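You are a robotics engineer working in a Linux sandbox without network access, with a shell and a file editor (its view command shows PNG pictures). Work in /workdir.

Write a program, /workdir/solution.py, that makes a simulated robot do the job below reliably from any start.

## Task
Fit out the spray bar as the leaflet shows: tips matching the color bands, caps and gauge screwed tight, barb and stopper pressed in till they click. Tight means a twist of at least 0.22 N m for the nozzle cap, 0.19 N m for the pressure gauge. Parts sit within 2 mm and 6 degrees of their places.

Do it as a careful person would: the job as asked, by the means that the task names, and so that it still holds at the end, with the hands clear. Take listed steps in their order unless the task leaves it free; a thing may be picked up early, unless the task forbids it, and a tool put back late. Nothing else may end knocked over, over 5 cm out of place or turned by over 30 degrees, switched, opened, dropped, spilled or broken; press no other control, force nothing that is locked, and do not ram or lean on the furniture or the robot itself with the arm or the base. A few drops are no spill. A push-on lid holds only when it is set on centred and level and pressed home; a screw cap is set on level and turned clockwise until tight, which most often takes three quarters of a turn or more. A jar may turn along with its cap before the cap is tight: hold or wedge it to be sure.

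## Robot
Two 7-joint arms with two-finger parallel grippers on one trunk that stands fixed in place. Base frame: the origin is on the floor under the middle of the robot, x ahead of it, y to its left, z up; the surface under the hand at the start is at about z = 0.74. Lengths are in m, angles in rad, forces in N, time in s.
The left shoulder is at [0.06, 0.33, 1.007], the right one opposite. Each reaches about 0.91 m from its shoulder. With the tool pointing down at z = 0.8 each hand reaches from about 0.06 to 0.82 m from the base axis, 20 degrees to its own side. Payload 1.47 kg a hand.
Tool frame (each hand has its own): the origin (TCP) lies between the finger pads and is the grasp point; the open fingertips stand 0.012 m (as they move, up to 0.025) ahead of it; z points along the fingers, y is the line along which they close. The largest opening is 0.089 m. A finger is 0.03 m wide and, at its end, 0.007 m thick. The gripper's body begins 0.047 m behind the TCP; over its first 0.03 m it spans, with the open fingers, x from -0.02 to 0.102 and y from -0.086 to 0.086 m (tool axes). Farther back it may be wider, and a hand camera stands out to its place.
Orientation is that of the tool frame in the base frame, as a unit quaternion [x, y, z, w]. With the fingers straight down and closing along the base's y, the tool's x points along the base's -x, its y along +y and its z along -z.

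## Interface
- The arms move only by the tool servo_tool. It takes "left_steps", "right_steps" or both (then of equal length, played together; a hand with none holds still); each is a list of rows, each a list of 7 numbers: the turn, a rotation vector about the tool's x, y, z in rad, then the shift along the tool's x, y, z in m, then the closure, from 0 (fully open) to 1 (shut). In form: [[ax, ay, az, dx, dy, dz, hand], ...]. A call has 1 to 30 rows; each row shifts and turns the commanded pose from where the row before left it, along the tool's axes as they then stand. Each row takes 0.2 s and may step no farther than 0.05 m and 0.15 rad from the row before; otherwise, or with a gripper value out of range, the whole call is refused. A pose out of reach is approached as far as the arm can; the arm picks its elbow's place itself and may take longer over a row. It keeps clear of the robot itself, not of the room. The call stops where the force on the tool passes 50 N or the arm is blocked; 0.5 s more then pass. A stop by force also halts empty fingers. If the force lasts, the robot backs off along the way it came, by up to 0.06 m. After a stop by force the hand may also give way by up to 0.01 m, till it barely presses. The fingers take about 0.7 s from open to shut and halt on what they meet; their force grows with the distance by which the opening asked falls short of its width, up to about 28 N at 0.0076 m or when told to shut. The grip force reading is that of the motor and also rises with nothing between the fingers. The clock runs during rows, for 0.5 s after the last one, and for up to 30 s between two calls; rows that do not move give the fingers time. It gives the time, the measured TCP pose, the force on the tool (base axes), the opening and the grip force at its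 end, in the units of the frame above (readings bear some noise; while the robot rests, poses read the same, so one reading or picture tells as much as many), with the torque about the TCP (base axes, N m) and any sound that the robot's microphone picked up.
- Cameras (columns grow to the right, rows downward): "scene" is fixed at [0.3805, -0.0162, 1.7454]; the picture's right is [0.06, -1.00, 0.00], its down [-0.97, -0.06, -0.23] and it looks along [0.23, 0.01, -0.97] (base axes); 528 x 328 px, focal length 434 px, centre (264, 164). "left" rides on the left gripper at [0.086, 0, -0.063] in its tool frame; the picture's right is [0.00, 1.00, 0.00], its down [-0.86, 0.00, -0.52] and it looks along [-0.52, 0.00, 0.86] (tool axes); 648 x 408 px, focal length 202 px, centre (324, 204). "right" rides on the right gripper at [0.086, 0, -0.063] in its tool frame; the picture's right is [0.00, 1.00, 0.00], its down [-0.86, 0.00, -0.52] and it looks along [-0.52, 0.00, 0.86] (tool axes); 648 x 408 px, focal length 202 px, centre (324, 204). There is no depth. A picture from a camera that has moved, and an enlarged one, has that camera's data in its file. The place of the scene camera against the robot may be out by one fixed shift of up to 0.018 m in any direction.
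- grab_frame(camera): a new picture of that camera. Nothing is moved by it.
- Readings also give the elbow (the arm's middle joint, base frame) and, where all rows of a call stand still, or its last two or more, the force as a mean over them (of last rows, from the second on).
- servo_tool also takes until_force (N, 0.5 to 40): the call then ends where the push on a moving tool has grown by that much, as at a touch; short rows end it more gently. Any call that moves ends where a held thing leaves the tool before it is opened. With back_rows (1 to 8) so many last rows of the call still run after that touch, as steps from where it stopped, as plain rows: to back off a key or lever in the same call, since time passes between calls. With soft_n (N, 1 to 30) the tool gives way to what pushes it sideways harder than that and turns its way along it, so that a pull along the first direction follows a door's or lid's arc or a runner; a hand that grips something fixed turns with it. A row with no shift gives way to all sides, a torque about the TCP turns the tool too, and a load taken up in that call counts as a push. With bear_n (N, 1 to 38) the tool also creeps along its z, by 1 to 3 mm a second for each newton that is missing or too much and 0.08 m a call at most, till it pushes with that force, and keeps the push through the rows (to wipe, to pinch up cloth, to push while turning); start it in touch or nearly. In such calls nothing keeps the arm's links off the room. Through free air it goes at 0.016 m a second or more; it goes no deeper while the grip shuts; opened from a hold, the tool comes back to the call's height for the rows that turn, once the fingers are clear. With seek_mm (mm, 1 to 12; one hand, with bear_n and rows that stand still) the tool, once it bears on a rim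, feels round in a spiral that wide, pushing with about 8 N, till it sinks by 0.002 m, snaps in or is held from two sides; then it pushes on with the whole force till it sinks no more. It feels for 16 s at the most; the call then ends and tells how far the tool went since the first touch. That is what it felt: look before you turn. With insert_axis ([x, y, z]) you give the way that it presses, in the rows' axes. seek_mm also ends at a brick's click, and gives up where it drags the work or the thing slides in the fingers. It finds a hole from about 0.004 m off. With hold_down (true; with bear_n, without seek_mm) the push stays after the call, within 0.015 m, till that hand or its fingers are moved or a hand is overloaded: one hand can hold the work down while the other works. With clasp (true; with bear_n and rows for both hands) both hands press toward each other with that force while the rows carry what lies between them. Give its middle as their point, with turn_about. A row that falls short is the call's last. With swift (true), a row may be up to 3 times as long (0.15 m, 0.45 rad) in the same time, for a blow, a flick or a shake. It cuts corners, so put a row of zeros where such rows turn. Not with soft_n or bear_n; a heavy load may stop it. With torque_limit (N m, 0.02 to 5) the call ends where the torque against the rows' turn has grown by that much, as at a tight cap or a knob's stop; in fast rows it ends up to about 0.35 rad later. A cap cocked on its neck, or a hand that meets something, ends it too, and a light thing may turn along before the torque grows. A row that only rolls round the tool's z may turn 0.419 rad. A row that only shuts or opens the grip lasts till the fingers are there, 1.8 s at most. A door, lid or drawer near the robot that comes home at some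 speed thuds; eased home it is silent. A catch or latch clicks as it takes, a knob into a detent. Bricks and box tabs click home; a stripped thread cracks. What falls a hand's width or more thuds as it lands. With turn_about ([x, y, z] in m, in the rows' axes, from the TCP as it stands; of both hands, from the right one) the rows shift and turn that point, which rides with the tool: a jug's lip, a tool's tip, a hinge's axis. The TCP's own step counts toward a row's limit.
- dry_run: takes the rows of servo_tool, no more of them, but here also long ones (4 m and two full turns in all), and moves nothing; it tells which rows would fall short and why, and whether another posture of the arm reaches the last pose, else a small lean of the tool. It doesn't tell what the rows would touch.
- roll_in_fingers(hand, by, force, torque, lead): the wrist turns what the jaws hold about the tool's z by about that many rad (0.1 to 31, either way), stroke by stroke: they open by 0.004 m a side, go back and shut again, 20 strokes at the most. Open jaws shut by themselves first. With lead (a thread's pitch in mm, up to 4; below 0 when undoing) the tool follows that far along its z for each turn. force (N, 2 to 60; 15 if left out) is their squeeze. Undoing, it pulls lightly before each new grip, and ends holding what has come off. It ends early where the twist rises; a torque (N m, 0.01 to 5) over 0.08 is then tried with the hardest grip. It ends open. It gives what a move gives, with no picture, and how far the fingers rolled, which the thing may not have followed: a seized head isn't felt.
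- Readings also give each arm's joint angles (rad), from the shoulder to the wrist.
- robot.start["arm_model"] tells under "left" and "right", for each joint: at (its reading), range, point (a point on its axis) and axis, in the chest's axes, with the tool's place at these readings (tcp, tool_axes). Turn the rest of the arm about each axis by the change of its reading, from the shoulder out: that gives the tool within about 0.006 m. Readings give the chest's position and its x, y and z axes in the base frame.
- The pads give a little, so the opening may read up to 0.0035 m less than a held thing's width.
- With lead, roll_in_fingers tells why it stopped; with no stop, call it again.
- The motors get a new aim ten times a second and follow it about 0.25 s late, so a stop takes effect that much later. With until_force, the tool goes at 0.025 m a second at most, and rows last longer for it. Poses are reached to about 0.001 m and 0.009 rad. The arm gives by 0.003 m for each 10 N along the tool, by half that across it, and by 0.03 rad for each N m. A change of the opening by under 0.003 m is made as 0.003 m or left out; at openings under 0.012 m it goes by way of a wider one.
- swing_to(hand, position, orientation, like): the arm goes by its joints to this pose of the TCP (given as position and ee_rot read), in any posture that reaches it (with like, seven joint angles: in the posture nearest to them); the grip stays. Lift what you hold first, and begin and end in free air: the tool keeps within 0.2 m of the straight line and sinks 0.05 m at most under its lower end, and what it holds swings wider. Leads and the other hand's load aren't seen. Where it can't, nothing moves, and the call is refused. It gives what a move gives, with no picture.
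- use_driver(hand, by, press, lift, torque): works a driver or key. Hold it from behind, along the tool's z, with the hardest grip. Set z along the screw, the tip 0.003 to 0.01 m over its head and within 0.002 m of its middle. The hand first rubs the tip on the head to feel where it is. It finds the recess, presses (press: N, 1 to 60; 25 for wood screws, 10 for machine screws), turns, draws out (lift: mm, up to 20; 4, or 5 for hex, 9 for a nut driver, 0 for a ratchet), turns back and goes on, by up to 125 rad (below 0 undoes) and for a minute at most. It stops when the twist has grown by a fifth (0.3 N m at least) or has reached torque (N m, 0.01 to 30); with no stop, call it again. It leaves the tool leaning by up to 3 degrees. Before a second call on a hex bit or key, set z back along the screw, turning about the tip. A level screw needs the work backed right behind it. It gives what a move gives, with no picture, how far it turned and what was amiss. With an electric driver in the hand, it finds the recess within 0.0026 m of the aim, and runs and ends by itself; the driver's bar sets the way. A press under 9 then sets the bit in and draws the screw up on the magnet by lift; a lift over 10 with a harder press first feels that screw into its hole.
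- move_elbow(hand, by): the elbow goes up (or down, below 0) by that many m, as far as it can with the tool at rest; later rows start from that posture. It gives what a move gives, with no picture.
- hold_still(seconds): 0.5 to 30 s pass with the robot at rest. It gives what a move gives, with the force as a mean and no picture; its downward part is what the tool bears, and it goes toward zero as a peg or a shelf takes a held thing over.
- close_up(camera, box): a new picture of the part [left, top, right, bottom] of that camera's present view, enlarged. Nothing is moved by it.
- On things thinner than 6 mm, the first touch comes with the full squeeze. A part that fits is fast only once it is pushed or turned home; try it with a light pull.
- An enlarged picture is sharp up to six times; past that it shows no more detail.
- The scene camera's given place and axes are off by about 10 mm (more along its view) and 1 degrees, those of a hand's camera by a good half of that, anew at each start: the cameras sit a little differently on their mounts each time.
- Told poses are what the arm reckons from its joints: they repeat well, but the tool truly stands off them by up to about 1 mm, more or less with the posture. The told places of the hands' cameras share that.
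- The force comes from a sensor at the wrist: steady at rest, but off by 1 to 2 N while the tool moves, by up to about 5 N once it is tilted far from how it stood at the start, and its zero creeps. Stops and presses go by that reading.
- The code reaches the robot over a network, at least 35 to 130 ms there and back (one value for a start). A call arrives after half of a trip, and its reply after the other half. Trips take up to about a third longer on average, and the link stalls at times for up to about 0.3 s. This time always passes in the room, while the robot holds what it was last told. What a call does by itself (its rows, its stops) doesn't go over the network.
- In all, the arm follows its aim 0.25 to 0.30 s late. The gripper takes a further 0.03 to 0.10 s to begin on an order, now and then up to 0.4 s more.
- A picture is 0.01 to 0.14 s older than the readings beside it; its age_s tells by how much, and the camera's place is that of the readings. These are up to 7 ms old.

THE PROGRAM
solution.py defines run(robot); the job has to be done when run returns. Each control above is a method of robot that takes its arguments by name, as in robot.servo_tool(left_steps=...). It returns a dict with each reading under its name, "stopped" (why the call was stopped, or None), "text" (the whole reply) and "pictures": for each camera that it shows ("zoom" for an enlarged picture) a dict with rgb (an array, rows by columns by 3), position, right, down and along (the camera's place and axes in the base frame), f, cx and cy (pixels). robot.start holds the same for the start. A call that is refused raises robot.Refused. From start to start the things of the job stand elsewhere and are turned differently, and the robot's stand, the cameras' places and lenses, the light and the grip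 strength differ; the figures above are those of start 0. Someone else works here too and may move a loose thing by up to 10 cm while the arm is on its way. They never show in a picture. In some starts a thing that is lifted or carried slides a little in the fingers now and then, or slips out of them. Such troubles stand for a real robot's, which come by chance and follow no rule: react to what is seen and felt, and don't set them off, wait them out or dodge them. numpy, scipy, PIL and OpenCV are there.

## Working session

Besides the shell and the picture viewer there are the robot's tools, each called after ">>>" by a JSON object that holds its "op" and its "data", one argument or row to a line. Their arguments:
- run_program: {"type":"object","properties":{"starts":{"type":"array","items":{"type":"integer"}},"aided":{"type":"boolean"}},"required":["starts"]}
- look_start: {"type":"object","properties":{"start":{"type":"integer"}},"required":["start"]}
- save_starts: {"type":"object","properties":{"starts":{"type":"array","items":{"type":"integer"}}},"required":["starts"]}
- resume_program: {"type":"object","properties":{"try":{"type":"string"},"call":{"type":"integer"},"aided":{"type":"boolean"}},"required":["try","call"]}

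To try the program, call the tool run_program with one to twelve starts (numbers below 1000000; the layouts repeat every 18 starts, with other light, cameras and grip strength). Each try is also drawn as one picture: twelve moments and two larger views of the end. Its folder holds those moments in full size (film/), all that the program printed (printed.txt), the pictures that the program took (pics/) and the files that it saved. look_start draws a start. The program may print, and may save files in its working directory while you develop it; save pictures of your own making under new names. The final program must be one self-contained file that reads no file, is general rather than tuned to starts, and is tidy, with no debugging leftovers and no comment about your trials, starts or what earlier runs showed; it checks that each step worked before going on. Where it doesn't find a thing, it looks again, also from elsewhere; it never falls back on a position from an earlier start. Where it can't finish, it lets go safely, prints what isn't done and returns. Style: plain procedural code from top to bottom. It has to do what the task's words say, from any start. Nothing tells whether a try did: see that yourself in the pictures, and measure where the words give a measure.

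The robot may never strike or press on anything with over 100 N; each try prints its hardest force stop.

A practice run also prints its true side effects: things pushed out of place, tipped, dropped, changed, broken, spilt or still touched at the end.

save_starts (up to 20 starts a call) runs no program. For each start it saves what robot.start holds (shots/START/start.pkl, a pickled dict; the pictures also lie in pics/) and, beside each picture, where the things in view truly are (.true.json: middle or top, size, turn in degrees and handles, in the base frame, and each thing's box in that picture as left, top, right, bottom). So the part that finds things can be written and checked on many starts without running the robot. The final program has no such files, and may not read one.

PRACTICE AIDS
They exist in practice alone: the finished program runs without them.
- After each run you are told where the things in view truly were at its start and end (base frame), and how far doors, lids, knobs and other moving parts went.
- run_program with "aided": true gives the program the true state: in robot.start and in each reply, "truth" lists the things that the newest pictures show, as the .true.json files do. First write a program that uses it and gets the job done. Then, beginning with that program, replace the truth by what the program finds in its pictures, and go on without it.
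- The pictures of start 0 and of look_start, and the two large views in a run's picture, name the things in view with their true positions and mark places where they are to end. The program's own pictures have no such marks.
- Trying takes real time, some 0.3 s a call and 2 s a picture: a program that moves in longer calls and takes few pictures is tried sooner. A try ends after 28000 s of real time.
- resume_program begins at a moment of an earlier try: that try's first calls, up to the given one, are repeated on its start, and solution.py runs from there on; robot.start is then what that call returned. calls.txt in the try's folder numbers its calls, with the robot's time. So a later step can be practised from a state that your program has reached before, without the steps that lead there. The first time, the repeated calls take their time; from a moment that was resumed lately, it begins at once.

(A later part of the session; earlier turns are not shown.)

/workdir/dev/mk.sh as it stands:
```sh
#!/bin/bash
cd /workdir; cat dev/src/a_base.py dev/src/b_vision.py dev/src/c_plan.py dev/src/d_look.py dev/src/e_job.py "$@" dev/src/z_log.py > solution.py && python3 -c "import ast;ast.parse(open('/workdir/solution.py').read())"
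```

```bash
cd /workdir; cat dev/src/c_plan.py dev/src/d_look.py
```

```text
# ---------------------------------------------------------------- choosing how to take and place a part

# Per kind, in mm: how deep its foot ends under the port's rim, and how far over its foot the fingers
# must stay to let it in.
SEATS = {"strainer": (33.3, 17), "gasket": (6.7, -1), "tip": (2.7, 5.5), "cap": (12.5, 1), "gauge": (10, 16),
         "barb": (14, 15), "stopper": (12.5, 7)}
# Per kind: the tilts at which it may be let go on the table, each with the tilt that it then takes.
RELEASES = {"strainer": ((0, 0), (83, 83)), "gasket": ((0, 0), (30, 0)), "tip": ((0, 0), (28, 0), (101, 101)),
            "cap": ((0, 0), (35, 0), (90, 90)), "gauge": ((0, 0), (50, 50), (90, 90)), "barb": ((0, 0), (97, 97)),
            "stopper": ((0, 0), (90, 90))}
SCREWED, PRESSED = ("cap", "gauge"), ("gasket", "barb", "stopper")
JAW_ROOM = 6 * MM
MARGINS = (0, 2, 4, 7)
HEADINGS = np.arange(-180, 180, 10) * DEG


def seat_of(kind):
    return np.array(SEATS[kind.split()[-1]]) * MM


def grips_for(kind):
    """The sound ways to hold a kind of part between the pads.

    Each has the tool's lean while the part is upright, the part's foot in the tool frame, the width
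    held, how well the pads cover it, and the height of the fingers' lowest corner over the foot.
    """
    known = world.setdefault("grips", {})
    if kind not in known:
        pieces = [(np.abs(piece[:, 0]).max(), piece[:, 2].min(), piece[:, 2].max())
                  for piece in KINDS[kind][1] + KINDS[kind][2]]
        grid = np.meshgrid(np.arange(-180, 180, 5) * DEG, np.arange(-28, 29, 2) * MM, np.arange(-45.5, 50) * MM)
        lean, ahead, lowest = (values.reshape(-1, 1) for values in grid)
        high = lowest + finger_drop(lean, fingertip(2 * radius_of(kind)))
        width, cover, tip = np.zeros((3, len(lean)))

        def depth(s, h, end):
            x, z = (s - ahead) * np.cos(lean) + (h - high) * np.sin(lean), (s - ahead) * np.sin(lean) - (h - high) * np.cos(lean)
            return np.minimum(0.015 - np.abs(x), np.minimum(end - 0.001 - z, z - end + 0.037))

        for radius, bottom, top in sorted(pieces, key=lambda piece: (piece[0], piece[2] - piece[1])):
            end = fingertip(2 * radius)
            section = np.meshgrid(np.linspace(-radius, radius, 7), (bottom, top))
            touched = (depth(section[0].ravel(), section[1].ravel(), end) > -1.5 * MM).any(1)
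            held = np.clip(depth(0, np.linspace(bottom, top, 7)[1:-1], end) / min(3 * MM, 0.3 * (top - bottom) + 1e-9), 0, 1).mean(1)
            touched |= held > 0
            width[touched], tip[touched] = 2 * radius, end
            cover[touched] = held[touched] * (top - bottom > 2.5 * MM)
        lean, ahead, high = lean[:, 0], ahead[:, 0], high[:, 0]
        foot = np.column_stack([-ahead * np.cos(lean) - high * np.sin(lean), 0 * lean, high * np.cos(lean) - ahead * np.sin(lean)])
        grips = {"lean": lean, "foot": foot, "width": width, "cover": cover, "tip": tip, "ahead": ahead,
                 "lowest": high - finger_drop(lean, tip)}
        known[kind] = {name: values[cover > 0.2] for name, values in grips.items()}
    return known[kind]


def finger_drop(lean, tip):
    """How far the fingers' lowest corner lies under the TCP."""
    return (tip - 0.5 * MM) * np.cos(lean) + 15.5 * MM * np.abs(np.sin(lean))


def skin(piece, spacing):
    """Points all over a box."""
    low, high = piece.min(0), piece.max(0)
    points = np.stack(np.meshgrid(*[np.linspace(a, b, int((b - a) / spacing) + 2) for a, b in zip(low, high)]), -1).reshape(-1, 3)
    return points[(np.isclose(points, low) | np.isclose(points, high)).any(1)]


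def gripper_points(width):
    """Points on the fingers, shut on that width and opened, and points on the rest of the hand."""
    known = world.setdefault("skins", {})
    if width not in known:
        opened = gripper_pieces(width + JAW_ROOM)
        known[width] = (np.concatenate([skin(piece, 0.004) for piece in opened[:4] + gripper_pieces(width)[:2]]),
                        np.concatenate([skin(piece, 0.012) for piece in opened[4:]]))
    return known[width]


def obstacles(without):
    """The pieces of all that stands on the table, but for one loose part or one port's neck."""
    things = [thing for thing in world["racks"] + world["parts"] if thing is not without]
    pieces = [piece for thing in things for piece in solid(thing)]
    pieces += [piece for peg in pegs() if without is None or across(peg["foot"], without["foot"]) > 3 * MM for piece in placed(peg, PEG)]
    fitted = [piece for piece in fitted_pieces()
              if without is None or "holds" not in without or across(piece.mean(0), without["foot"]) > 0.01 or piece[:, 2].max() < TABLE + 0.05]
    return pieces + fitted + world["leaflet"]


def height_maps(centre, pieces):
    """Heights around a place in cells of 1 mm, once for each of the margins."""
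    corner = centre[:2] - 0.35
    heights = np.full((700, 700), TABLE, np.float32)
    for piece in sorted(pieces, key=lambda piece: piece[:, 2].max()):
        cells = np.round((piece[:, 1::-1] - corner[::-1]) / MM).astype(np.int32)
        cv2.fillConvexPoly(heights, cv2.convexHull(cells), float(piece[:, 2].max()))
    discs = [cv2.getStructuringElement(cv2.MORPH_ELLIPSE, (2 * margin + 1,) * 2) for margin in MARGINS]
    return corner, [cv2.dilate(heights, disc) for disc in discs]


def room_under(maps, margin, points):
    """For each set of points, the least height by which they clear what is under them."""
    corner, layers = maps
    cells = np.clip(np.round((points[..., :2] - corner) / MM).astype(int), 0, 699)
    return (points[..., 2] - layers[margin][cells[..., 0], cells[..., 1]]).min(-1)


def stances(thing):
    """The headings from which a thing can be held, each with the difference from its upright lean."""
    axis = thing["axes"][:, 2]
    tilt, heading = np.arccos(np.clip(axis[2], -1, 1)), np.arctan2(axis[1], axis[0])
    if abs(axis[2]) > 0.995:
        return HEADINGS, np.full(len(HEADINGS), -tilt)
    return np.array([heading, heading + np.pi]), np.array([-tilt, tilt])


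def can_stand(thing, grips, floor):
    """Which grips leave the tool at a workable lean with the fingers over the floor."""
    good = np.zeros(len(grips["lean"]), bool)
    for offset in set(stances(thing)[1]):
        lean = wrap(grips["lean"] + offset)
        height = thing["foot"][2] - grips["foot"][:, 0] * np.sin(lean) + grips["foot"][:, 2] * np.cos(lean)
        good |= (lean > -38 * DEG) & (lean < 68 * DEG) & (height - finger_drop(lean, grips["tip"]) > floor + 0.3 * MM)
    return good


def pose_costs(places, headings, leans, width, maps):
    """For each hand, what speaks against gripping something that wide in each of these tool poses."""
    axes = np.array([tool_axes(heading, lean) for heading, lean in zip(headings, leans)])
    fingers, body = (places[:, None] + points @ axes.transpose(0, 2, 1) for points in gripper_points(width))
    tight = [room_under(maps, margin, fingers) < 0.2 * MM for margin in range(4)]
    cost = (np.select(tight, [1e3, 5.0, 2.0, 0.7], 0.0) + np.interp(room_under(maps, 3, body), (0.002, 0.003, 0.012), (3, 1.5, 0))
            + 1e3 * ((room_under(maps, 2, body) < 0.002) | (leans < -38 * DEG) | (leans > 68 * DEG)))
    costs = {}
    for hand in SIDE:
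        wrists = wrist_places(hand, places, axes)
        under_wrist = wrists[:, None] + np.r_[RING[::3] * 0.04 - UP * 0.05, [-UP * 0.065]]
        far_out = np.abs(wrists[:, 1]) > np.maximum(0.53, np.abs(places[:, 1]) + 0.05)
        askew = np.abs(wrap(headings - outward(hand, places.mean(0))))
        costs[hand] = (cost + np.interp(stretch(hand, places, axes), (0.22, 0.24, 0.33, 0.4, 0.6, 0.637, 0.638), (1e3, 3, 1.2, 0, 0, 1.5, 1e3))
                       + 1e3 * (far_out | (room_under(maps, 3, under_wrist) < 0.008))
                       + 0.5 * askew + 2.0 * np.maximum(leans, 0) * np.sin(np.minimum(askew, np.pi / 2)) ** 2 * (leans > 0.6))
        for place, heading, lean in arms[hand]["failed"]:
            costs[hand] += 2.0 * ((np.linalg.norm(places - place, axis=1) < 0.02)
                                  & (np.abs(wrap(headings - heading)) + np.abs(leans - lean) < 16 * DEG))
    return costs


def stance_costs(thing, grip, maps):
    """The tool poses that hold a thing with that grip, and their costs."""
    headings, offsets = stances(thing)
    leans = wrap(grip["lean"] + offsets)
    places = thing["foot"] - np.array([tool_axes(heading, lean) for heading, lean in zip(headings, leans)]) @ grip["foot"]
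    return list(zip(places, headings, leans)), pose_costs(places, headings, leans, grip["width"], maps)


def stroke_around(costs, best):
    """How many heading steps are free on either side of the best one, up to 60 degrees."""
    return [next(step for step in range(1, 8) if step == 7 or costs[(best + way * step) % len(costs)] > 5) - 1 for way in (1, -1)]


def plan_move(part, goal, port=None, hands=tuple(SIDE)):
    """The best hand, grip and tool poses to bring a part to a goal pose, or None."""
    kind = part["kind"]
    grips = grips_for(kind)
    depth, least = seat_of(kind)
    usable = can_stand(part, grips, floor_at(middle(part))) & can_stand(goal, grips, TABLE)
    base = 4 * (1 - grips["cover"]) + np.abs(grips["ahead"]) / 0.03
    if port:
        usable &= (grips["lowest"] >= least) & (grips["lean"] > -1 * DEG)
        base = base + np.abs(grips["lean"] - 32 * DEG) / (20 * DEG) + (grips["lowest"] - least) / 0.02 * (kind not in ("strainer", "gasket"))
        base = base + np.maximum(0, least + 0.003 - grips["lowest"]) / 0.003 * (kind == "strainer")
        base = base + np.maximum(0, grips["lean"] - 45 * DEG) / (6 * DEG) * (kind in SCREWED)
    else:
        base = base + np.abs(wrap(grips["lean"] + stances(part)[1][0])) / (90 * DEG)
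    here, there = height_maps(part["foot"], obstacles(part)), height_maps(goal["foot"], obstacles(port or part))
    best, tried = {"cost": 15.0}, set()
    for index in np.flatnonzero(usable)[np.argsort(base[usable])]:
        grip = {name: values[index] for name, values in grips.items()}
        alike = (grip["lean"], round(grip["ahead"] / (0.004 if grip["cover"] > 0.6 else 0.002)), round(grip["lowest"] / 0.003))
        if base[index] >= best["cost"] or len(tried) > 900:
            break
        if alike in tried:
            continue
        tried.add(alike)
        picks, pick_costs = stance_costs(part, grip, here)
        if min(pick_costs[hand].min() for hand in hands) + base[index] >= best["cost"]:
            continue
        sunk = 0 if not port else depth if kind in SCREWED else min(depth, grip["lowest"] - 0.001)
        puts, put_costs = stance_costs(dict(goal, foot=goal["foot"] - UP * sunk), grip, there)
        for hand in hands:
            pick, put = pick_costs[hand].argmin(), put_costs[hand].argmin()
            cost = base[index] + pick_costs[hand][pick] + put_costs[hand][put] + 0.5 * (hand != world["at work"])
            stroke = stroke_around(put_costs[hand], put) if port and kind in SCREWED else (6, 6)
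            cost += np.interp(sum(stroke), (3, 4, 10), (1e3, 2, 0))
            if cost < best["cost"]:
                best = {"cost": cost, "hand": hand, "grip": grip, "pick": picks[pick], "put": puts[put],
                        "stroke": (puts[put][1] + stroke[0] * 10 * DEG, puts[put][1] - stroke[1] * 10 * DEG)}
    return best if "hand" in best else None


def plan_fitting(part, port):
    return plan_move(part, {"kind": part["kind"], "foot": port["foot"], "axes": np.eye(3)}, port)


def free_spots():
    """Three places on the bare table that both hands reach easily, the best first."""
    corner, layers = height_maps(np.array([0.5, 0.0]), obstacles(None))
    room = cv2.distanceTransform((layers[0] < TABLE + MM).astype(np.uint8), cv2.DIST_L2, 5) * MM
    spots = []
    for spot in np.mgrid[0.44:0.63:0.01, -0.26:0.27:0.01].reshape(2, -1).T:
        row, column = ((spot - corner) / MM).astype(int)
        spots.append((min(room[row, column], 0.08) - 0.15 * across(spot, (0.53, 0)), spot))
    kept = []
    for _, spot in sorted(spots, key=lambda entry: -entry[0]):
        if len(kept) < 3 and all(across(spot, other) > 0.08 for other in kept):
            kept.append(spot)
    return kept


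def rests_at(spot, kind):
    """Poses in which a part can be let go on a spot of the table, each with the pose in which it comes to rest."""
    for tilts in RELEASES[kind.split()[-1]]:
        for heading in np.array([0, 35, -35, 180, 145, -145]) * DEG if tilts[0] else (0,):
            poses = [resting(kind, tilt * DEG, heading, TABLE) for tilt in tilts]
            yield [dict(pose, foot=pose["foot"] + np.r_[spot - middle(pose)[:2], 0]) for pose in poses]


def plan_relay(part, port):
    """The best move to a free spot from which the part can be brought to its port, or None."""
    plans = []
    for spot in free_spots():
        for release, rest in rests_at(spot, part["kind"]):
            first = plan_move(part, release)
            if first:
                second = plan_fitting(rest, port)
                further = 15 + 5 * (abs(rest["axes"][2, 2] - part["axes"][2, 2]) < 0.1)
                plans.append(dict(first, rest=rest, cost=first["cost"] + (second["cost"] if second else further)))
                if plans[-1]["cost"] < 4:
                    return plans[-1]
        if any(plan["cost"] < 8 for plan in plans):
            break
    return min(plans, key=lambda plan: plan["cost"], default=None)


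def plan_tamping(port, top):
    """The hand and the pose that put the edge of the shut fingertips on a port's middle, that high over its rim."""
    headings, leans = (values.ravel() for values in np.meshgrid(HEADINGS[9:28], np.arange(30, 61, 5) * DEG))
    edge = (-14.5 * MM, 0, fingertip(0) - MM)
    places = port["foot"] + UP * top - np.array([tool_axes(*turn) @ edge for turn in zip(headings, leans)])
    costs = pose_costs(places, headings, leans, 0.0, height_maps(port["foot"], obstacles(port)))
    for hand in SIDE:
        costs[hand] += (leans - 30 * DEG) / (20 * DEG) + (hand != world["at work"]) + 0.6 * np.abs(wrap(headings - aim(world["at work"])[1]))
    hand = min(SIDE, key=lambda hand: costs[hand].min())
    best = costs[hand].argmin()
    return hand, (places[best], headings[best], leans[best])


def plan_pinch(part):
    """For a crowded part: any hold across its middle by which it can be carried to a free spot, or None."""
    centre, points, floor = middle(part), np.concatenate(solid(part)), floor_at(middle(part))
    here, spot = height_maps(centre, obstacles(part)), np.r_[free_spots()[0], centre[2] + TABLE - floor]
    grid = np.meshgrid(np.arange(-30, 61, 5) * DEG, np.arange(-12, 13, 3) * MM, np.arange(2, 21, 3) * MM)
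    leans, sideways, back = (values.ravel() for values in grid)
    best = {"cost": 14.0}
    for heading in np.arange(-90, 91, 10) * DEG:
        spread = (points - centre) @ level(heading + np.pi / 2)
        width = round(np.ptp(spread), 3)
        tip = fingertip(width)
        pinched = centre + level(heading + np.pi / 2) * (spread.max() + spread.min()) / 2
        places = pinched - np.array([tool_axes(heading, lean) @ (x, 0, tip - z) for lean, x, z in zip(leans, sideways, back)])
        over = places[:, 2] - finger_drop(leans, tip) > floor + 0.5 * MM
        if not over.any():
            continue
        edge = np.minimum(0.015 - np.abs(sideways), back)[over]
        costs = pose_costs(places[over], np.full(over.sum(), heading), leans[over], width, here)
        for hand in SIDE:
            cost = costs[hand] + np.interp(edge, (0.002, 0.008), (4, 0)) + np.abs(leans[over]) + width / 0.04
            if cost.min() < best["cost"]:
                index = np.flatnonzero(over)[cost.argmin()]
                best = {"cost": cost.min(), "hand": hand, "pick": (places[index], heading, leans[index]),
                        "grip": {"width": width, "tip": tip, "loose": True}}
    if "hand" not in best:
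        return None
    turn = np.clip(wrap(2 * (outward(best["hand"], spot) - stances(part)[0][0])) / 2, -1.2, 1.2) * (len(stances(part)[0]) == 2)
    put = orbit((best["pick"][0] + spot - centre, *best["pick"][1:]), spot, turn)
    spin = Rotation.from_rotvec(UP * turn).as_matrix()
    return dict(best, put=put, rest=dict(part, foot=spot + spin @ (part["foot"] - centre), axes=spin @ part["axes"]))


# ---------------------------------------------------------------- looking around

SURVEYS = ((0, 0), (-0.06, 0.07), (0.04, -0.08))


def put_to_work(hand):
    """One hand works at a time; the other waits at its side of the table."""
    if world["at work"] != hand:
        park(OTHER[hand])
        world["at work"] = hand
    for lean in (31 * DEG, 40 * DEG, 22 * DEG):
        if arms[hand]["calibrated"]:
            return
        travel(hand, (np.array([0.5 + lean / 10, 0.42 * SIDE[hand], 1.02]), 0.0, lean))
        arms[hand]["calibrated"] = calibrate(hand)


def hand_for(spot, wish):
    """The hand to look at a spot with: the one wished for, unless the other is much better placed."""
    return min(SIDE, key=lambda hand: abs(across(spot, shoulder(hand)) - 0.56) + 2 * max(0, -SIDE[hand] * spot[1] - 0.17)
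               - 0.16 * (hand == wish))


def look_down(hand, spot, height, heading, zoom, shift=(0, 0)):
    """A picture of a spot of the table from that high over it, or over a place beside it."""
    put_to_work(hand)
    eye = np.r_[spot[:2] + shift, TABLE + height]
    leans = np.array([14, 22, 30, 7, 0]) * DEG + 0.6 * np.arctan(max(0, -level(heading)[:2] @ shift) / height)
    poses = [(eye - tool_axes(heading, lean) @ CAMERA_PLACE, heading, lean) for lean in leans]
    pose = min(poses, key=lambda pose: max(0.18, abs(stretch(hand, pose[0], tool_axes(*pose[1:])) - 0.45)))
    travel(hand, within_reach(hand, pose))
    return view_of(hand, np.r_[spot[:2], TABLE], zoom)


def survey(shift):
    """Pictures of the whole table; they also tell each camera the table's hue."""
    spots = {"left": [(0.46, 0.3), (0.74, 0.3)], "right": [(0.46, -0.3), (0.74, -0.3), (0.74, 0.0), (0.46, 0.0)]}
    views = []
    for hand in (world["at work"], OTHER[world["at work"]]):
        own = [look_down(hand, np.array(spot), 0.38, 0.0, 1.7, shift) for spot in spots[hand]]
        arms[hand]["table"] = np.median(np.concatenate([chroma(view["rgb"]).reshape(-1, 2) for view in own]), 0)
        views += own
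    return views


def take_in_the_table():
    """Find the leaflet, the racks, the bar and the loose parts."""
    for shift in SURVEYS:
        views = survey(shift)
        stands = find_stands(views)
        if stands:
            front = look_down(world["at work"], stands[0], 0.3, 0.0, 1.7, (-0.2, shift[1]))
            found = find_ports(views + [front], *stands)
            world.update(leaflet=find_leaflet(views), racks=[])
            world["racks"] = find_racks(views)
            if found:
                world["bar"], world["ports"] = found
                world["parts"] = find_parts(views + [front])
                if pegs():
                    return
    if "bar" not in world:
        raise Trouble("the bar and its colour bands were not found")


def look_again(shift, spot):
    """Find the racks and the loose parts anew, with one more view of a spot."""
    hand = hand_for(spot, world["at work"])
    views = [look_down(hand, spot, 0.27, outward(hand, spot), 1.7, shift)] + survey(shift)
    racks = find_racks(views)
    world["racks"] = racks + [rack for rack in world["racks"] if rack["kind"] not in [new["kind"] for new in racks]]
    world["parts"] = find_parts(views)


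def look_closely(hand, part):
    """Bring what is known of a part and its neighbours up to date, by two views from close by.

    A cap on its side looks the same either way round, so it keeps the way that it was thought to face.
    """
    spot = middle(part)
    aside = np.array([-0.05 * (spot[0] < world["bar"]["foot"][0]), 0.07 * SIDE[hand] * np.sign(0.3 - abs(spot[1]))])
    views = [look_down(hand, spot, 0.25, outward(hand, spot), 2.3, shift) for shift in (aside, (0, 0))]
    seen = [dict(new, close=across(middle(new), spot) < 0.1 and in_plain_sight(views[1], new) or overlap(new, part))
            for new in find_parts(views)]
    for new in seen:
        if all(cap["kind"] == "cap" and on_its_side(cap) for cap in (new, part)) and new["axes"][:, 2] @ part["axes"][:, 2] < 0:
            new.update(foot=2 * middle(new) - new["foot"], axes=new["axes"] * (-1, 1, -1))
    world["parts"] = seen + [old for old in world["parts"] if old is not part and not in_plain_sight(views[1], old)
                             and not any(overlap(old, new) for new in seen)]
    note("close", [(new["kind"], round(new["agreed"], 2)) for new in seen if across(middle(new), spot) < 0.015])
```

```bash
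cd /workdir; sed -n 1,330p dev/src/e_job.py
```

```text
# ---------------------------------------------------------------- taking and carrying

def in_the_hand(hand):
    """The held part's pose in the room."""
    (place, axes), held = tool_pose(hand), arms[hand]["held"]
    return {"kind": held["kind"], "foot": place + axes @ held["foot"], "axes": axes @ held["axes"]}


def against_the_hand(hand, part):
    """A part's pose in the tool frame."""
    place, axes = tool_pose(hand)
    return {"kind": part["kind"], "foot": (part["foot"] - place) @ axes, "axes": axes.T @ part["axes"]}


def holding(hand):
    held = arms[hand]["held"]
    return held is not None and held["width"] - 2.2 * MM < opening(hand) < held["width"] + 4 * MM


def gripping(hand):
    """Whether the held part is still between the jaws, however it may have slid."""
    return arms[hand]["held"] is not None and opening(hand) > FULL_OPEN * (1 - arms[hand]["closure"]) + 2 * MM


def jaw_gap(hand):
    return round(opening(hand) if arms[hand]["held"] else FULL_OPEN * (1 - arms[hand]["closure"]), 3)


def load(hand):
    """The pieces of the held part in the tool frame."""
    return solid(arms[hand]["held"]) if arms[hand]["held"] else []


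def clear_heights(hand, poses, margin, room):
    """For each pose, the height of the tool at which the hand and its load clear what stands under them."""
    points = np.concatenate(list(gripper_points(jaw_gap(hand))) + load(hand))
    maps = height_maps((poses[0][0] + poses[-1][0]) / 2, obstacles(None))
    return np.array([place[2] + room - room_under(maps, margin, place + points @ tool_axes(heading, lean).T)
                     for place, heading, lean in poses])


def in_the_clear(hand, start, end):
    """Both poses, raised to one height at which the hand and its load clear all between them."""
    height = max(start[0][2], end[0][2], *clear_heights(hand, [start] + leg(start, end, 0.008), 2, 4 * MM))
    return [raised(pose, height - pose[0][2]) for pose in (start, end)]


def off_the_bar(poses):
    """The same way bent so that it runs over the open table and leaves and meets the bar steeply."""
    bar = world["bar"]
    front = -bar["axes"][:, 0] * np.sign(bar["axes"][0, 0])
    out, along = (np.array([(pose[0] - bar["foot"]) @ way for pose in poses]) for way in (front, bar["axes"][:, 1]))
    least = np.minimum(0.12, np.min([out[end] + 2 * np.abs(along - along[end]) for end in (0, -1)], 0))
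    return [(place + front * more, heading, lean) for (place, heading, lean), more in zip(poses, np.maximum(0, least - out))]


def skim(hand, end, further):
    """Move over to a pose, or to the place above it, as low as is safe; returns whether the arm could."""
    poses = [aim(hand)] + leg(aim(hand), end, 0.015, 0.08)
    poses = off_the_bar(poses) if arms[hand]["held"] else poses
    poses[1:-1] = [within_reach(hand, pose) for pose in poses[1:-1]]
    least = [TABLE + 0.03 + finger_drop(lean, 0.025) for _, _, lean in poses]
    heights = maximum_filter1d(np.maximum(least, clear_heights(hand, poses, 3, 0.012)), 5)
    heights[[0, -1]] = np.maximum(heights[[0, -1]], (poses[0][0][2], end[0][2]))
    apart = np.abs(np.subtract.outer(range(len(poses)), range(len(poses))))
    heights = (heights - 0.02 * apart).max(1)
    poses = [raised(pose, height - pose[0][2]) for pose, height in zip(poses, heights)]
    return in_reach(hand, poses, further) and go_along(hand, poses)


def stand_back(hand, pose, target, size):
    """The pose drawn back so that the camera sees a target past the fingers, from as straight above as it can."""
    place, heading, lean = pose
    axes, ahead = tool_axes(heading, lean), level(heading)
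    eye, near = place + axes @ CAMERA_PLACE, place + np.concatenate(gripper_pieces(jaw_gap(hand))[:2] + load(hand)) @ axes.T
    drop = eye[2] - target[2]
    shadows = eye + (near - eye) * drop / np.maximum(0.02, eye[2] - near[:, 2:])
    wanted = max((shadows @ ahead).max() + size, eye @ ahead - drop * np.tan(max(0, 6 * DEG - lean)))
    return within_reach(hand, (place - ahead * min(0.1, wanted - target @ ahead), heading, lean))


def come_down(hand, pose, *further):
    """Go to a pose in free air, the last part straight down and ready for a touch; loads are carried low.

    The arm has to arrive in a posture from which it reaches the further poses too.
    """
    low = arms[hand]["held"] or across(aim(hand)[0], pose[0]) < 0.12 and not twisted(hand)
    if not (low and skim(hand, unwound(hand, pose), (pose, *further))):
        travel(hand, pose, (pose, *further))
    if not in_reach(hand, [pose], further):
        swing_toward(hand, unwound(hand, pose))
        travel(hand, pose)
    if move_upright(hand, pose[0][2], 6.0, 0):
        raise Trouble("the %s hand met something on its way down" % hand)


def grasp(part, plan, *further):
    """Look at a part once more from close by, and shut the fingers on it as planned."""
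    hand, grip, kind = plan["hand"], plan["grip"], part["kind"]
    arms[hand]["closure"] = 1 - (grip["width"] + JAW_ROOM) / FULL_OPEN
    pick = unwound(hand, plan["pick"])
    corner, size = pick[0][2] - finger_drop(pick[2], grip["tip"]), np.ptp(np.concatenate(solid(part))[:, :2], axis=0).max()
    above = raised(pick, max(0.02, TABLE + 0.045 - corner))
    lookout = stand_back(hand, (*above[:2], max(above[2], -10 * DEG)), middle(part), size / 2 + 4 * MM)
    lookout, above = in_the_clear(hand, lookout, above)
    come_down(hand, lookout, above, pick, *further)
    seen = fit(view_of(hand, middle(part), 3 if size > 0.025 else 4.5), part, ON_A_FLOOR, (4, 2, 1, 0.6))
    note("hover", kind, (middle(seen) - middle(part)) / MM, seen["match"])
    if seen["match"] < 0.3 or across(middle(seen), middle(part)) > 5 * MM:
        raise Trouble("the %s is not where it was seen" % kind)
    turn = wrap(stances(seen)[0][0] - stances(part)[0][0])
    pick = orbit((pick[0] + seen["foot"] - part["foot"], *pick[1:]), seen["foot"], turn)
    settle(hand, raised(pick, above[0][2] - pick[0][2]), 0.6 * MM, 3)
    on_the_floor = corner < floor_at(middle(part)) + MM and kind == "gasket"
    touched = move_upright(hand, pick[0][2] - 4 * MM * on_the_floor, 4.0, 4 * MM + 4 * MM * on_the_floor)
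    note("down", touched, (tool_pose(hand)[0] - pick[0]) / MM, reading(hand, "wrist_force"))
    if touched and tool_pose(hand)[0][2] > pick[0][2] + 2 * MM:
        raise Trouble("the fingers met something beside the " + kind)
    if not touched and not on_the_floor:
        settle(hand, pick, 0.7 * MM, 3)
    width = set_jaws(hand, grip["width"] - 4.5 * MM if kind == "gasket" else 0)
    note("shut", width / MM, reading(hand, "grasp_force"), reading(hand, "wrist_force"))
    if not (0.4 * grip["width"] if "loose" in grip else grip["width"] - 2.5 * MM) < width < grip["width"] + 2.5 * MM:
        raise Trouble("the jaws did not shut on the " + kind)
    held = against_the_hand(hand, seen)
    if "loose" not in grip:
        axis = unit(held["axes"][:, 2] * (1, 0, 1))
        held.update(foot=held["foot"] * (1, 0, 1), axes=np.column_stack([np.cross((0, 1, 0), axis), (0, 1, 0), axis]))
    arms[hand]["held"] = dict(held, width=width)


def pick_up(part, plan):
    """Grip a part and lift it; a stance that fails is shunned from then on."""
    hand = plan["hand"]
    put_to_work(hand)
    try:
        grasp(part, plan)
        world["parts"] = [other for other in world["parts"] if other is not part]
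        glide(hand, raised(aim(hand), 0.02), stride=0.005)
        if not holding(hand):
            raise Trouble("the %s did not come up with the fingers" % part["kind"])
    except Trouble:
        arms[hand]["failed"].append(plan["pick"])
        part["close"] = False
        raise


def see_held(hand):
    """Measure how the part lies in the fingers; its height and tilt change only if it has clearly slid."""
    part, (_, heading, _) = in_the_hand(hand), aim(hand)
    size = radius_of(part["kind"])
    view = view_of(hand, middle(part), 2.5 if size > 0.0125 else 3.5 if size > 0.01 else 5)
    sideways = level(heading + np.pi / 2)
    flat = [shift(level(heading), 0.004), shift(sideways, 0.002)]
    still = fit(view, part, flat, (3, 1.5, 0.8, 0.4))
    slid = fit(view, part, flat + [shift(UP, 0.005), twist(sideways, 8 * DEG)], (5, 3, 1.5, 0.8, 0.4))
    tilt = (slid["axes"][:, 2] - part["axes"][:, 2]) @ level(heading)
    note("held", part["kind"], ((still["foot"] - part["foot"]) @ tool_axes(heading, 0) / MM)[:2], still["match"], "slid", (slid["foot"] - part["foot"]) @ tool_axes(heading, 0) * (1, 1, -1) / MM, np.degrees(tilt), slid["match"], opening(hand) / MM)
    clearly = still["match"] < 0.4 or abs(slid["foot"][2] - part["foot"][2]) > 4.5 * MM or abs(tilt) > 8 * DEG
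    seen = slid if clearly and slid["match"] > max(0.55, still["match"] + 0.22) else still
    if not holding(hand):
        raise Trouble("the %s has slipped out" % part["kind"])
    if seen["match"] > 0.4:
        arms[hand]["held"].update(against_the_hand(hand, seen))
    return seen["match"] > 0.4


def upright_over(hand, foot, heading):
    """The tool pose that holds the part upright with its foot at that place."""
    held = arms[hand]["held"]
    lean = np.arctan2(held["axes"][0, 2], -held["axes"][2, 2])
    return foot - tool_axes(heading, lean) @ held["foot"], heading, lean


def let_go(hand):
    set_jaws(hand, min(FULL_OPEN, opening(hand) + JAW_ROOM))
    arms[hand]["held"] = None
    clear = raised(aim(hand), 0.03)
    if follow(hand, leg(aim(hand), clear, 0.008)):
        glide(hand, clear)


def set_down(hand, rest, put):
    """Leave the held part on the table, to be looked at anew."""
    come_down(hand, raised(put, 0.025), put)
    if rest["axes"][2, 2] > 0.99 and rest["kind"] in ("strainer", "gauge", "barb", "stopper") and put[2] > -15 * DEG:
        see_held(hand)
        glide(hand, upright_over(hand, in_the_hand(hand)["foot"], aim(hand)[1]))
    move_upright(hand, aim(hand)[0][2] - (np.concatenate(solid(in_the_hand(hand)))[:, 2].min() - TABLE) - 6 * MM, 3.0, 12 * MM)
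    note("set", (in_the_hand(hand)["foot"] - rest["foot"]) / MM, reading(hand, "wrist_force"))
    world["parts"].append(dict(rest, agreed=1.0, close=False))
    let_go(hand)


# ---------------------------------------------------------------- putting parts into ports

# The bare rim and bore of a port look somewhat like these parts, which therefore have to match better.
LOOKALIKES = {"barb": 0.68, "strainer": 0.5, "cap": 0.45, "gauge": 0.4}


def see_port(view, port):
    """Find a port's bore, darker or more coloured than its rim, or the tip in it; the known bar is moved to match."""
    rim = covered(view, placed(port, [drum(0, 0, 13)])) & ~covered(view, placed(port, [drum(0, 0, 9.5)]))
    off = tones(view) - np.median(tones(view)[rim], 0)
    view["bore"] = view["bore", ] = (np.hypot(off[..., 0], off[..., 1]) - off[..., 2] - 0.05) / 0.5
    mark = port["holds"][2] if len(port["holds"]) > 2 else port
    tries = [fit(view, dict(mark, foot=mark["foot"] + start), ON_A_FLOOR[:2], (2.5, 1.5, 0.8, 0.4))
             for start in np.r_[RING[:1] * 0, RING[::6] * 2.5 * MM]]
    seen = max(tries, key=lambda seen: seen["match"])
    moved = seen["foot"] - mark["foot"]
    note("port", mark["kind"], (moved / MM)[:2], seen["match"])
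    if seen["match"] > 0.35:
        for thing in [world["bar"]] + world["ports"] + [part for other in world["ports"] for part in other["holds"]]:
            thing["foot"] = thing["foot"] + moved


def stroke_ends(port, plan):
    """The tool poses in which a screwing stroke ends and begins."""
    return [orbit(plan["put"], port["foot"], heading - plan["put"][1]) for heading in plan["stroke"][::-1]]


def present(hand, port, plan):
    """Hold the part next to its port, measure both from the one pose, and bring it over the port.

    A part that does not show as it should is gripped anew, twice at most; after that the feel decides.
    """
    over = UP * (0.022 if arms[hand]["held"]["kind"] == "cap" else 0.008)
    pose = unwound(hand, upright_over(hand, port["foot"] + over, plan["put"][1]))
    lookout, above = in_the_clear(hand, stand_back(hand, pose, port["foot"], 14 * MM), pose)
    ends = stroke_ends(port, plan) if arms[hand]["held"]["kind"] in SCREWED else ()
    come_down(hand, lookout, above, plan["put"], *ends)
    if not see_held(hand) and world["askew"] < 2:
        world["askew"] += 1
        raise Trouble("the %s sits askew in the fingers" % arms[hand]["held"]["kind"])
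    see_port(view_of(hand, port["foot"], 6), port)
    pose = upright_over(hand, port["foot"] + over, aim(hand)[1])
    if abs(pose[2] - lookout[2]) > 12 * DEG:
        raise Trouble("the %s has turned in the fingers" % arms[hand]["held"]["kind"])
    glide(hand, raised(pose, max(0, above[0][2] - pose[0][2])))
    settle(hand, pose)


def depth_in(hand, port):
    return port["foot"][2] - in_the_hand(hand)["foot"][2]


def finger_room(hand, port):
    """How far the fingers' lowest corner is over a port's rim."""
    return tool_pose(hand)[0][2] - finger_drop(aim(hand)[2], fingertip(opening(hand))) - port["foot"][2]


def feed(hand, port, enough, depth, force):
    """Lower the held part into the port; where it stops short of deep enough, press and then feel round for the way in."""
    start, kind = aim(hand), arms[hand]["held"]["kind"]
    for offset in np.r_[RING[:1] * 0, RING[::12] * 3 * MM]:
        if offset.any():
            glide(hand, raised(aim(hand), 3 * MM))
            settle(hand, (np.r_[(start[0] + offset)[:2], aim(hand)[0][2]], *start[1:]), 0.6 * MM, 1)
        touched = move_upright(hand, aim(hand)[0][2] - depth + depth_in(hand, port), 4.0, depth + 4 * MM)
        note("feed", offset[:2] / MM, touched, depth_in(hand, port) / MM, finger_room(hand, port) / MM, (in_the_hand(hand)["foot"] - port["foot"])[:2] / MM, reading(hand, "wrist_force"))
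        for attempt in range(4):
            before = depth_in(hand, port)
            if not holding(hand):
                raise Trouble("the %s has slipped out" % kind)
            if before > enough:
                return
            press(hand, force, 1.4, **({"seek_mm": 4} if attempt else {}))
            note("sought", depth_in(hand, port) / MM, finger_room(hand, port) / MM, (in_the_hand(hand)["foot"] - port["foot"])[:2] / MM)
            if attempt and depth_in(hand, port) < min(enough, before + MM):
                break
    raise Trouble("the %s does not go into its port" % kind)


def put_in(hand, port):
    """Put the held part into its port as far as the fingers allow, and let it go."""
    kind = arms[hand]["held"]["kind"]
    depth, room = seat_of(kind)[0], finger_room(hand, port) + depth_in(hand, port)
    if kind == "strainer":
        feed(hand, port, min(15 * MM, room - 3 * MM), min(depth, room) - 1.5 * MM, 8.0)
    elif kind == "gasket":
        feed(hand, port, room - 2.5 * MM, room + 3 * MM, 8.0)
    elif port["kind"] == "nozzle":
        feed(hand, port, depth - 0.9 * MM, depth + 4 * MM, 12.0)
    else:
        feed(hand, port, 5 * MM, depth, 10.0)
    let_go(hand)


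def seated(port, kind):
    return {"kind": kind, "foot": port["foot"] - UP * seat_of(kind)[0], "axes": np.eye(3)}


def top_of(kind):
    """How far a seated part stands over its port's rim."""
    return max(piece[:, 2].max() for piece in KINDS[kind][1] + KINDS[kind][2]) - seat_of(kind)[0]


def look_into(port, kind):
    """Whether a look from straight above shows the part upright in its port."""
    top = port["foot"] + UP * max(0, top_of(kind))
    hand, pose = plan_tamping(port, top[2] - port["foot"][2] + 0.018)
    put_to_work(hand)
    arms[hand]["closure"] = 0.75
    come_down(hand, in_the_clear(hand, stand_back(hand, pose, top, radius_of(kind) + 4 * MM), pose)[0])
    view, part = view_of(hand, top, 6 if radius_of(kind) < 0.015 else 4), seated(port, kind)
    seen = fit(view, part, [shift((1, 0, 0), 0.002), shift((0, 1, 0), 0.002), shift(UP, 0.002)], (3, 2, 1, 0.6, 0.4))
    note("sits", kind, (seen["foot"] - part["foot"]) / MM, seen["match"])
    return seen["match"] > LOOKALIKES.get(kind, 0.25) and across(seen["foot"], part["foot"]) < 3 * MM


def tamp(port, kind, force, aside=0.0):
    """Press on a part in its port with the edge of the shut fingertips.

    Returns how far over its seat it stays, or None if it is not felt there.
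    """
    hand, pose = plan_tamping(port, top_of(kind))
    put_to_work(hand)
    pose = unwound(hand, (pose[0] + level(pose[1]) * aside, *pose[1:]))
    above = raised(pose, 0.012 - min(0, top_of(kind)))
    come_down(hand, above, pose)
    set_jaws(hand, 0)
    settle(hand, above, 0.6 * MM, 2)
    felt = move_upright(hand, pose[0][2] - (3 if kind == "gasket" else 8) * MM, 4.0, 15 * MM) or kind == "gasket"
    first = tool_pose(hand)[0][2] - pose[0][2]
    over = press(hand, force, 2.4, soft_n=3.0) - pose[0][2] if felt else None
    note("tamp", first / MM, felt and over / MM, (tool_pose(hand)[0] - pose[0])[:2] / MM, np.degrees(pose[1:]), world["heard"])
    glide(hand, raised(aim(hand), 0.015))
    return over
```

```bash
cd /workdir; sed -n 330,631p dev/src/e_job.py; cat dev/src/z_log.py
```

```text
    return over


def press_home(port, kind):
    """Seat a gasket, or press the barb or the stopper till it clicks; returns whether the part was there."""
    for force, aside in ((25.0, 0), (38.0, 0), (38.0, 2.5 * MM), (38.0, -2.5 * MM)):
        over = tamp(port, kind, force, aside)
        if over is None:
            return False
        if over < 1.2 * MM if kind == "gasket" else "snap" in world["heard"]:
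            return True
    raise Trouble("the %s does not go home" % kind)


def confirm(port, kind):
    """Check that a part is in its port, and press it home if it is a push fit; returns whether it is there."""
    port["holds"].append(seated(port, kind))
    if look_into(port, kind) and (kind not in PRESSED or press_home(port, kind)):
        return True
    port["holds"].pop()
    return False


# ---------------------------------------------------------------- screwing

PITCH = 1.45 * MM / (2 * np.pi)
# Per kind: the twist to reach, in N m, and the least turn after which it may come.
THREADS = {"cap": (0.33, 250 * DEG), "gauge": (0.3, 800 * DEG)}


def twist_on(hand, port):
    """The torque about a port's axis that the wrist reads, counterclockwise from above."""
    lever = tool_pose(hand)[0] - port["foot"]
    return (reading(hand, "wrist_torque") + np.cross(lever, reading(hand, "wrist_force")))[2]


def as_measured(hand):
    """The pose in which the tool stands, and so the one in which it pushes least."""
    place, axes = tool_pose(hand)
    return place, aim(hand)[1] + wrap(np.arctan2(axes[0, 1], -axes[1, 1]) - aim(hand)[1]), aim(hand)[2]


def turn_clockwise(hand, port, angle, press):
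    """Swing the tool about a port's axis, following the thread; returns whether the twist rose on the way."""
    start = raised(as_measured(hand), -press)
    turns = -np.linspace(0, angle, int(angle / 0.1) + 2)[1:]
    poses = [raised(orbit(start, port["foot"], turn), turn * PITCH) for turn in turns]
    return any(follow(hand, poses[first:first + 7], free=False, torque_limit=0.2) for first in range(0, len(poses), 7))


def pull_tight(hand, port, wanted):
    """Turn on in small steps while the twist rises, till it is the wanted one; returns whether it got there."""
    slack, twists = twist_on(hand, port), []
    for step in range(14):
        follow(hand, [orbit(aim(hand), port["foot"], -2 * DEG)] * 2, free=False)
        twist = twist_on(hand, port) - slack
        twists.append(twist)
        if twist > wanted or step > 1 and twist < 0.08:
            break
    note("pull", np.array(twists) * 100)
    return twist > wanted


def regrip(hand, port, home, heading):
    """Swing the open jaws round the part to that heading and shut them again."""
    pose = raised(orbit(home, port["foot"], heading - home[1]), -max(0, port["turned"]) * PITCH)
    turns = np.linspace(aim(hand)[1] - heading, 0, int(abs(aim(hand)[1] - heading) / 0.12) + 2)[1:]
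    follow(hand, [orbit(pose, port["foot"], turn) for turn in turns])
    settle(hand, pose, MM, 1)
    set_jaws(hand, 0)
    if not holding(hand):
        raise Trouble("the %s is no longer on its port" % arms[hand]["held"]["kind"])


def unscrew(hand, port, home, stroke):
    """Turn a part back off its thread; ends holding it."""
    while port["turned"] > -0.5:
        set_jaws(hand, arms[hand]["held"]["width"] + 9 * MM)
        regrip(hand, port, home, stroke[1])
        start, turns = as_measured(hand), np.linspace(0, stroke[0] - stroke[1], 24)[1:]
        follow(hand, [raised(orbit(start, port["foot"], turn), turn * PITCH) for turn in turns], free=False)
        port["turned"] -= turns[-1]


def screw_in(hand, port, plan):
    """Set the held cap or gauge on its thread and turn it clockwise, stroke by stroke, till it is tight."""
    kind, width = arms[hand]["held"]["kind"], arms[hand]["held"]["width"]
    wanted, least_turn = THREADS[kind]
    feed(hand, port, 6 * MM if kind == "cap" else 4 * MM, seat_of(kind)[0] + MM, 10.0)
    home, most_turn = raised(aim(hand), port["turned"] * PITCH), port["turned"] + least_turn + 4 * np.pi
    stroke = np.array(plan["stroke"]) + home[1] - plan["put"][1]
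    while port["turned"] < most_turn:
        start, tight = aim(hand)[1], False
        while not tight and aim(hand)[1] > stroke[1] + 5 * DEG:
            if turn_clockwise(hand, port, aim(hand)[1] - stroke[1], 2.5 * MM * (port["turned"] < np.pi)):
                tight = pull_tight(hand, port, wanted)
        port["turned"] += start - aim(hand)[1]
        loaded = twist_on(hand, port)
        force = reading(hand, "wrist_force")
        set_jaws(hand, width + 9 * MM)
        note("turn", np.degrees(port["turned"]), (tool_pose(hand)[0] - home[0])[2] / MM, depth_in(hand, port) / MM, force, loaded - twist_on(hand, port), tight, world["heard"])
        if tight and loaded - twist_on(hand, port) > 0.85 * wanted:
            if port["turned"] > least_turn:
                port["holds"].append(seated(port, kind))
                return let_go(hand)
            unscrew(hand, port, home, stroke)
            raise Trouble("the %s was cocked on its thread" % kind)
        regrip(hand, port, home, stroke[0])
    raise Trouble("the %s does not get tight" % kind)


def screw_on(port, kind):
    """Take hold of a cap or gauge that already stands on its port, and screw it tight."""
    part = seated(port, kind)
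    part["foot"] = part["foot"] + UP * 3 * MM
    plan = plan_fitting(part, port)
    if not plan:
        raise Trouble("the %s cannot be gripped on its port" % kind)
    hand, plan["pick"] = plan["hand"], raised(plan["put"], 3 * MM)
    arms[hand]["failed"].append(plan["put"])
    port["holds"].append(part)
    put_to_work(hand)
    grasp(part, plan, *stroke_ends(port, plan))
    port["holds"].pop()
    screw_in(hand, port, plan)


# ---------------------------------------------------------------- the job

def best_plan(kind, port):
    """The known part of that kind that is best taken next, and the plan to fit it or to move it to a better place."""
    parts = sorted((part for part in world["parts"] if part["kind"] == kind), key=lambda part: -part["agreed"])[:missing(kind)]
    parts.sort(key=lambda part: (middle(part) - port["foot"]) @ (port["foot"] - world["ports"][6]["foot"]), reverse=True)
    choices = []
    for part in parts:
        choices.append((part, plan_fitting(part, port) or {"cost": np.inf}))
        if choices[-1][1]["cost"] < 4:
            break
    part, plan = min(choices, key=lambda choice: choice[1]["cost"], default=(None, {}))
    if part is None or not part.get("close") or plan["cost"] < 4:
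        return part, plan
    for part, _ in sorted(choices, key=lambda choice: choice[0] is not part):
        relay = plan_relay(part, port) or plan_pinch(part)
        if relay and relay["cost"] + 0.5 < plan["cost"]:
            return part, relay
        if "hand" in plan:
            break
    return part, plan


def choose(kind, port):
    """A closely seen part of that kind with its plan, or None after the table has been searched from all sides.

    From afar, parts of one colour may be taken for each other, so these get a close look as well.
    """
    for shift in SURVEYS + (None,):
        for _ in range(8):
            part, plan = best_plan(kind, port)
            if part and part.get("close") and "hand" in plan:
                return part, plan
            doubtful = [other for other in [part] * bool(part) + world["parts"]
                        if not other.get("close") and KINDS[other["kind"]][0] == KINDS[kind][0]]
            if not doubtful:
                break
            look_closely(hand_for(middle(doubtful[0]), plan.get("hand", world["at work"])), doubtful[0])
        note("TROUBLE none", kind, part and middle(part))
        if shift:
            look_again(shift, port["foot"])
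    return None


def make_safe():
    """Put down what the hand still holds, unless that is fast in a port, and raise the open hand.

    Returns whether it has put a part down.
    """
    hand = world["at work"]
    ask("hold_still", seconds=1.0)
    take_stock(hand)
    for spot in free_spots() if gripping(hand) else ():
        try:
            if move_upright(hand, aim(hand)[0][2] + 0.02, 9.0, 0.02):
                break
            part = in_the_hand(hand)
            move = np.r_[spot - middle(part)[:2], TABLE - np.concatenate(solid(part))[:, 2].min()]
            turn = outward(hand, np.r_[spot, 0]) - aim(hand)[1]
            set_down(hand, dict(part, foot=part["foot"] + move), orbit((aim(hand)[0] + move, *aim(hand)[1:]), np.r_[spot, 0], turn))
            return True
        except Trouble as trouble:
            note("TROUBLE safe", trouble)
            take_stock(hand)
            if not gripping(hand):
                break
    if gripping(hand):
        move_upright(hand, TABLE, 3.0)
    let_go(hand)
    return False


def bring(kind, port):
    """Take a part of that kind to its port, by way of the table where one grip will not do, and put it in.

    Returns whether there was such a part to be had.
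    """
    for _ in range(5):
        choice = choose(kind, port)
        if not choice:
            return False
        part, plan = choice
        hand = plan["hand"]
        note("PLAN", kind, middle(part)[:2] / MM, round(np.degrees(np.arccos(part["axes"][2, 2].clip(-1, 1)))), "relay" * ("rest" in plan), hand, plan["cost"], np.degrees([plan["pick"][1], plan["pick"][2], plan["put"][1], plan["put"][2]]), plan["grip"].get("lowest", 0) / MM, plan["grip"].get("ahead", 0) / MM, plan["grip"].get("cover", 0.0))
        pick_up(part, plan)
        if "rest" in plan:
            set_down(hand, plan["rest"], unwound(hand, plan["put"]))
            continue
        present(hand, port, plan)
        if kind in SCREWED:
            port["turned"] = 0.0
            screw_in(hand, port, plan)
        else:
            put_in(hand, port)
        return True
    raise Trouble("the %s cannot be brought into a good pose" % kind)


def recover(kind, port):
    """After a mishap, free the hand and find the part; if it is in its port, finish it there and return True."""
    spot = tool_pose(world["at work"])[0]
    if make_safe():
        return False
    if kind in SCREWED and look_into(port, kind):
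        screw_on(port, kind)
        return True
    if kind not in SCREWED and confirm(port, kind):
        return True
    look_again(SURVEYS[0], spot)
    return False


def fit_part(kind, port):
    """Fit one part and check it, trying again after a mishap; returns whether it is fitted."""
    world.update(heard="", askew=0)
    for attempt in range(10):
        try:
            if attempt and recover(kind, port):
                return True
            if not bring(kind, port):
                print("No %s was found within reach." % kind)
                return False
            if kind in SCREWED or confirm(port, kind):
                return True
            note("TROUBLE", "not in its port:", kind)
        except Trouble as trouble:
            note("TROUBLE", trouble, tool_pose(world["at work"])[0])
            port["holds"] = [part for part in port["holds"] if part["kind"] != kind]
    return False


def begin(robot):
    world.update({"robot": robot, "readings": robot.start, "at work": None, "heard": ""})
    for hand in SIDE:
        lens = robot.start["pictures"][hand]
        arms[hand] = {"aim": (None, -np.pi * SIDE[hand], 0.0), "closure": 0.0, "held": None, "failed": [],
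                      "eye": CAMERA_PLACE, "eye_axes": CAMERA_AXES, "calibrated": False,
                      "lens": {"f": lens["f"], "centre": np.array([lens["cx"], lens["cy"]]), "size": np.array(lens["rgb"].shape[1::-1])}}
        take_stock(hand)
    put_to_work("left")
    take_in_the_table()


def do_the_job():
    """Fit the parts in the leaflet's order, up to the first that cannot be fitted."""
    for kind, port in steps():
        if is_fitted(kind, port):
            continue
        checkpoint(tag=kind)
        if not fit_part(kind, port):
            return


def withdraw():
    """Leave both hands empty and clear of the work."""
    for hand in (world["at work"], OTHER[world["at work"]]):
        for _ in range(2):
            try:
                if arms[hand]["held"]:
                    make_safe()
                park(hand)
                break
            except Trouble:
                take_stock(hand)


def run(robot):
    try:
        begin(robot)
        do_the_job()
    except Trouble as trouble:
        print("Stopped:", trouble)
    withdraw()
    undone = [kind for kind, port in steps() if not is_fitted(kind, port)] if "ports" in world else ["all parts"]
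    print("Not fitted: " + ", ".join(undone) if undone else "All parts are fitted.")


# ================= DEV ONLY =================
import pickle as _pk, time as _time, traceback as _tb, base64 as _b64, zlib as _zl, copy as _cp
_LOG=[]; _VIEWS=[]; _NP=[0]; _NOTES=[]; _CHK={}
def note(*a):
    _NOTES.append(' '.join(str(x) for x in ['%4.0f'%world['readings']['clock'],len(_LOG)]+[(np.round(x,2 if np.ndim(x)==0 else 1)+0.0).tolist() if isinstance(x,(float,np.ndarray,np.floating)) else x for x in a]))
    if a[0]=='TROUBLE': print(_NOTES[-1][:90].replace('TROUBLE ',''))
def checkpoint(**extra):
    _CHK[len(_LOG)]=_pk.dumps(({k:v for k,v in world.items() if k not in('robot','readings','grips','skins')},arms,extra))
def restore(robot):
    w,a,extra=_pk.loads(_zl.decompress(_b64.b64decode(_STATE)))
    world.update(w); arms.update(a); world.update(robot=robot,readings=robot.start)
    return extra
_ask=ask
def ask(control, **a):
    try: r=_ask(control, **a)
    except Exception as e:
        _LOG.append((control,a,{'text':'REFUSED '+str(e),'_pics':{}})); raise
    rec={k:v for k,v in r.items() if k not in('pictures',)}
    rec['_pics']={c:{k:v for k,v in p.items() if k!='rgb'} for c,p in (r.get('pictures') or {}).items()}
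    if rec['_pics']: rec['_n']=_NP[0]; _NP[0]+=1
    _LOG.append((control,a,rec)); return r
_take_view=take_view
def take_view(hand, box):
    v=_take_view(hand, box)
    import sys
    f=sys._getframe(1); names=[]
    while f and len(names)<4: names.append(f.f_code.co_name); f=f.f_back
    v['n']=_NP[0]-1
    _VIEWS.append(dict({k:x for k,x in v.items() if k!='rgb'},call=len(_LOG),stack=names))
    return v
def _dump(robot):
    st={k:v for k,v in robot.start.items() if k!='pictures'}
    st['pictures']={c:{k:v for k,v in p.items() if k!='rgb'} for c,p in (robot.start.get('pictures') or {}).items()}
    _pk.dump(dict(log=_LOG,views=_VIEWS,start=st,notes=_NOTES,arms=arms,chk=_CHK),open('log.pkl','wb')); open('notes.txt','w').write('\n'.join(_NOTES)+'\n')
_run=run
def run(robot):
    try: _run(robot)
    except Exception: _NOTES.append(_tb.format_exc()); print('CRASH',_tb.format_exc()[-100:])
    finally: _dump(robot)
```

```bash
cd /workdir; cp -r dev/src dev/src_039; dev/mk.sh; wc -l solution.py; tail -3 solution.py; grep -c _STATE solution.py
```

```text
2067 solution.py
    try: _run(robot)
    except Exception: _NOTES.append(_tb.format_exc()); print('CRASH',_tb.format_exc()[-100:])
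    finally: _dump(robot)
1
```

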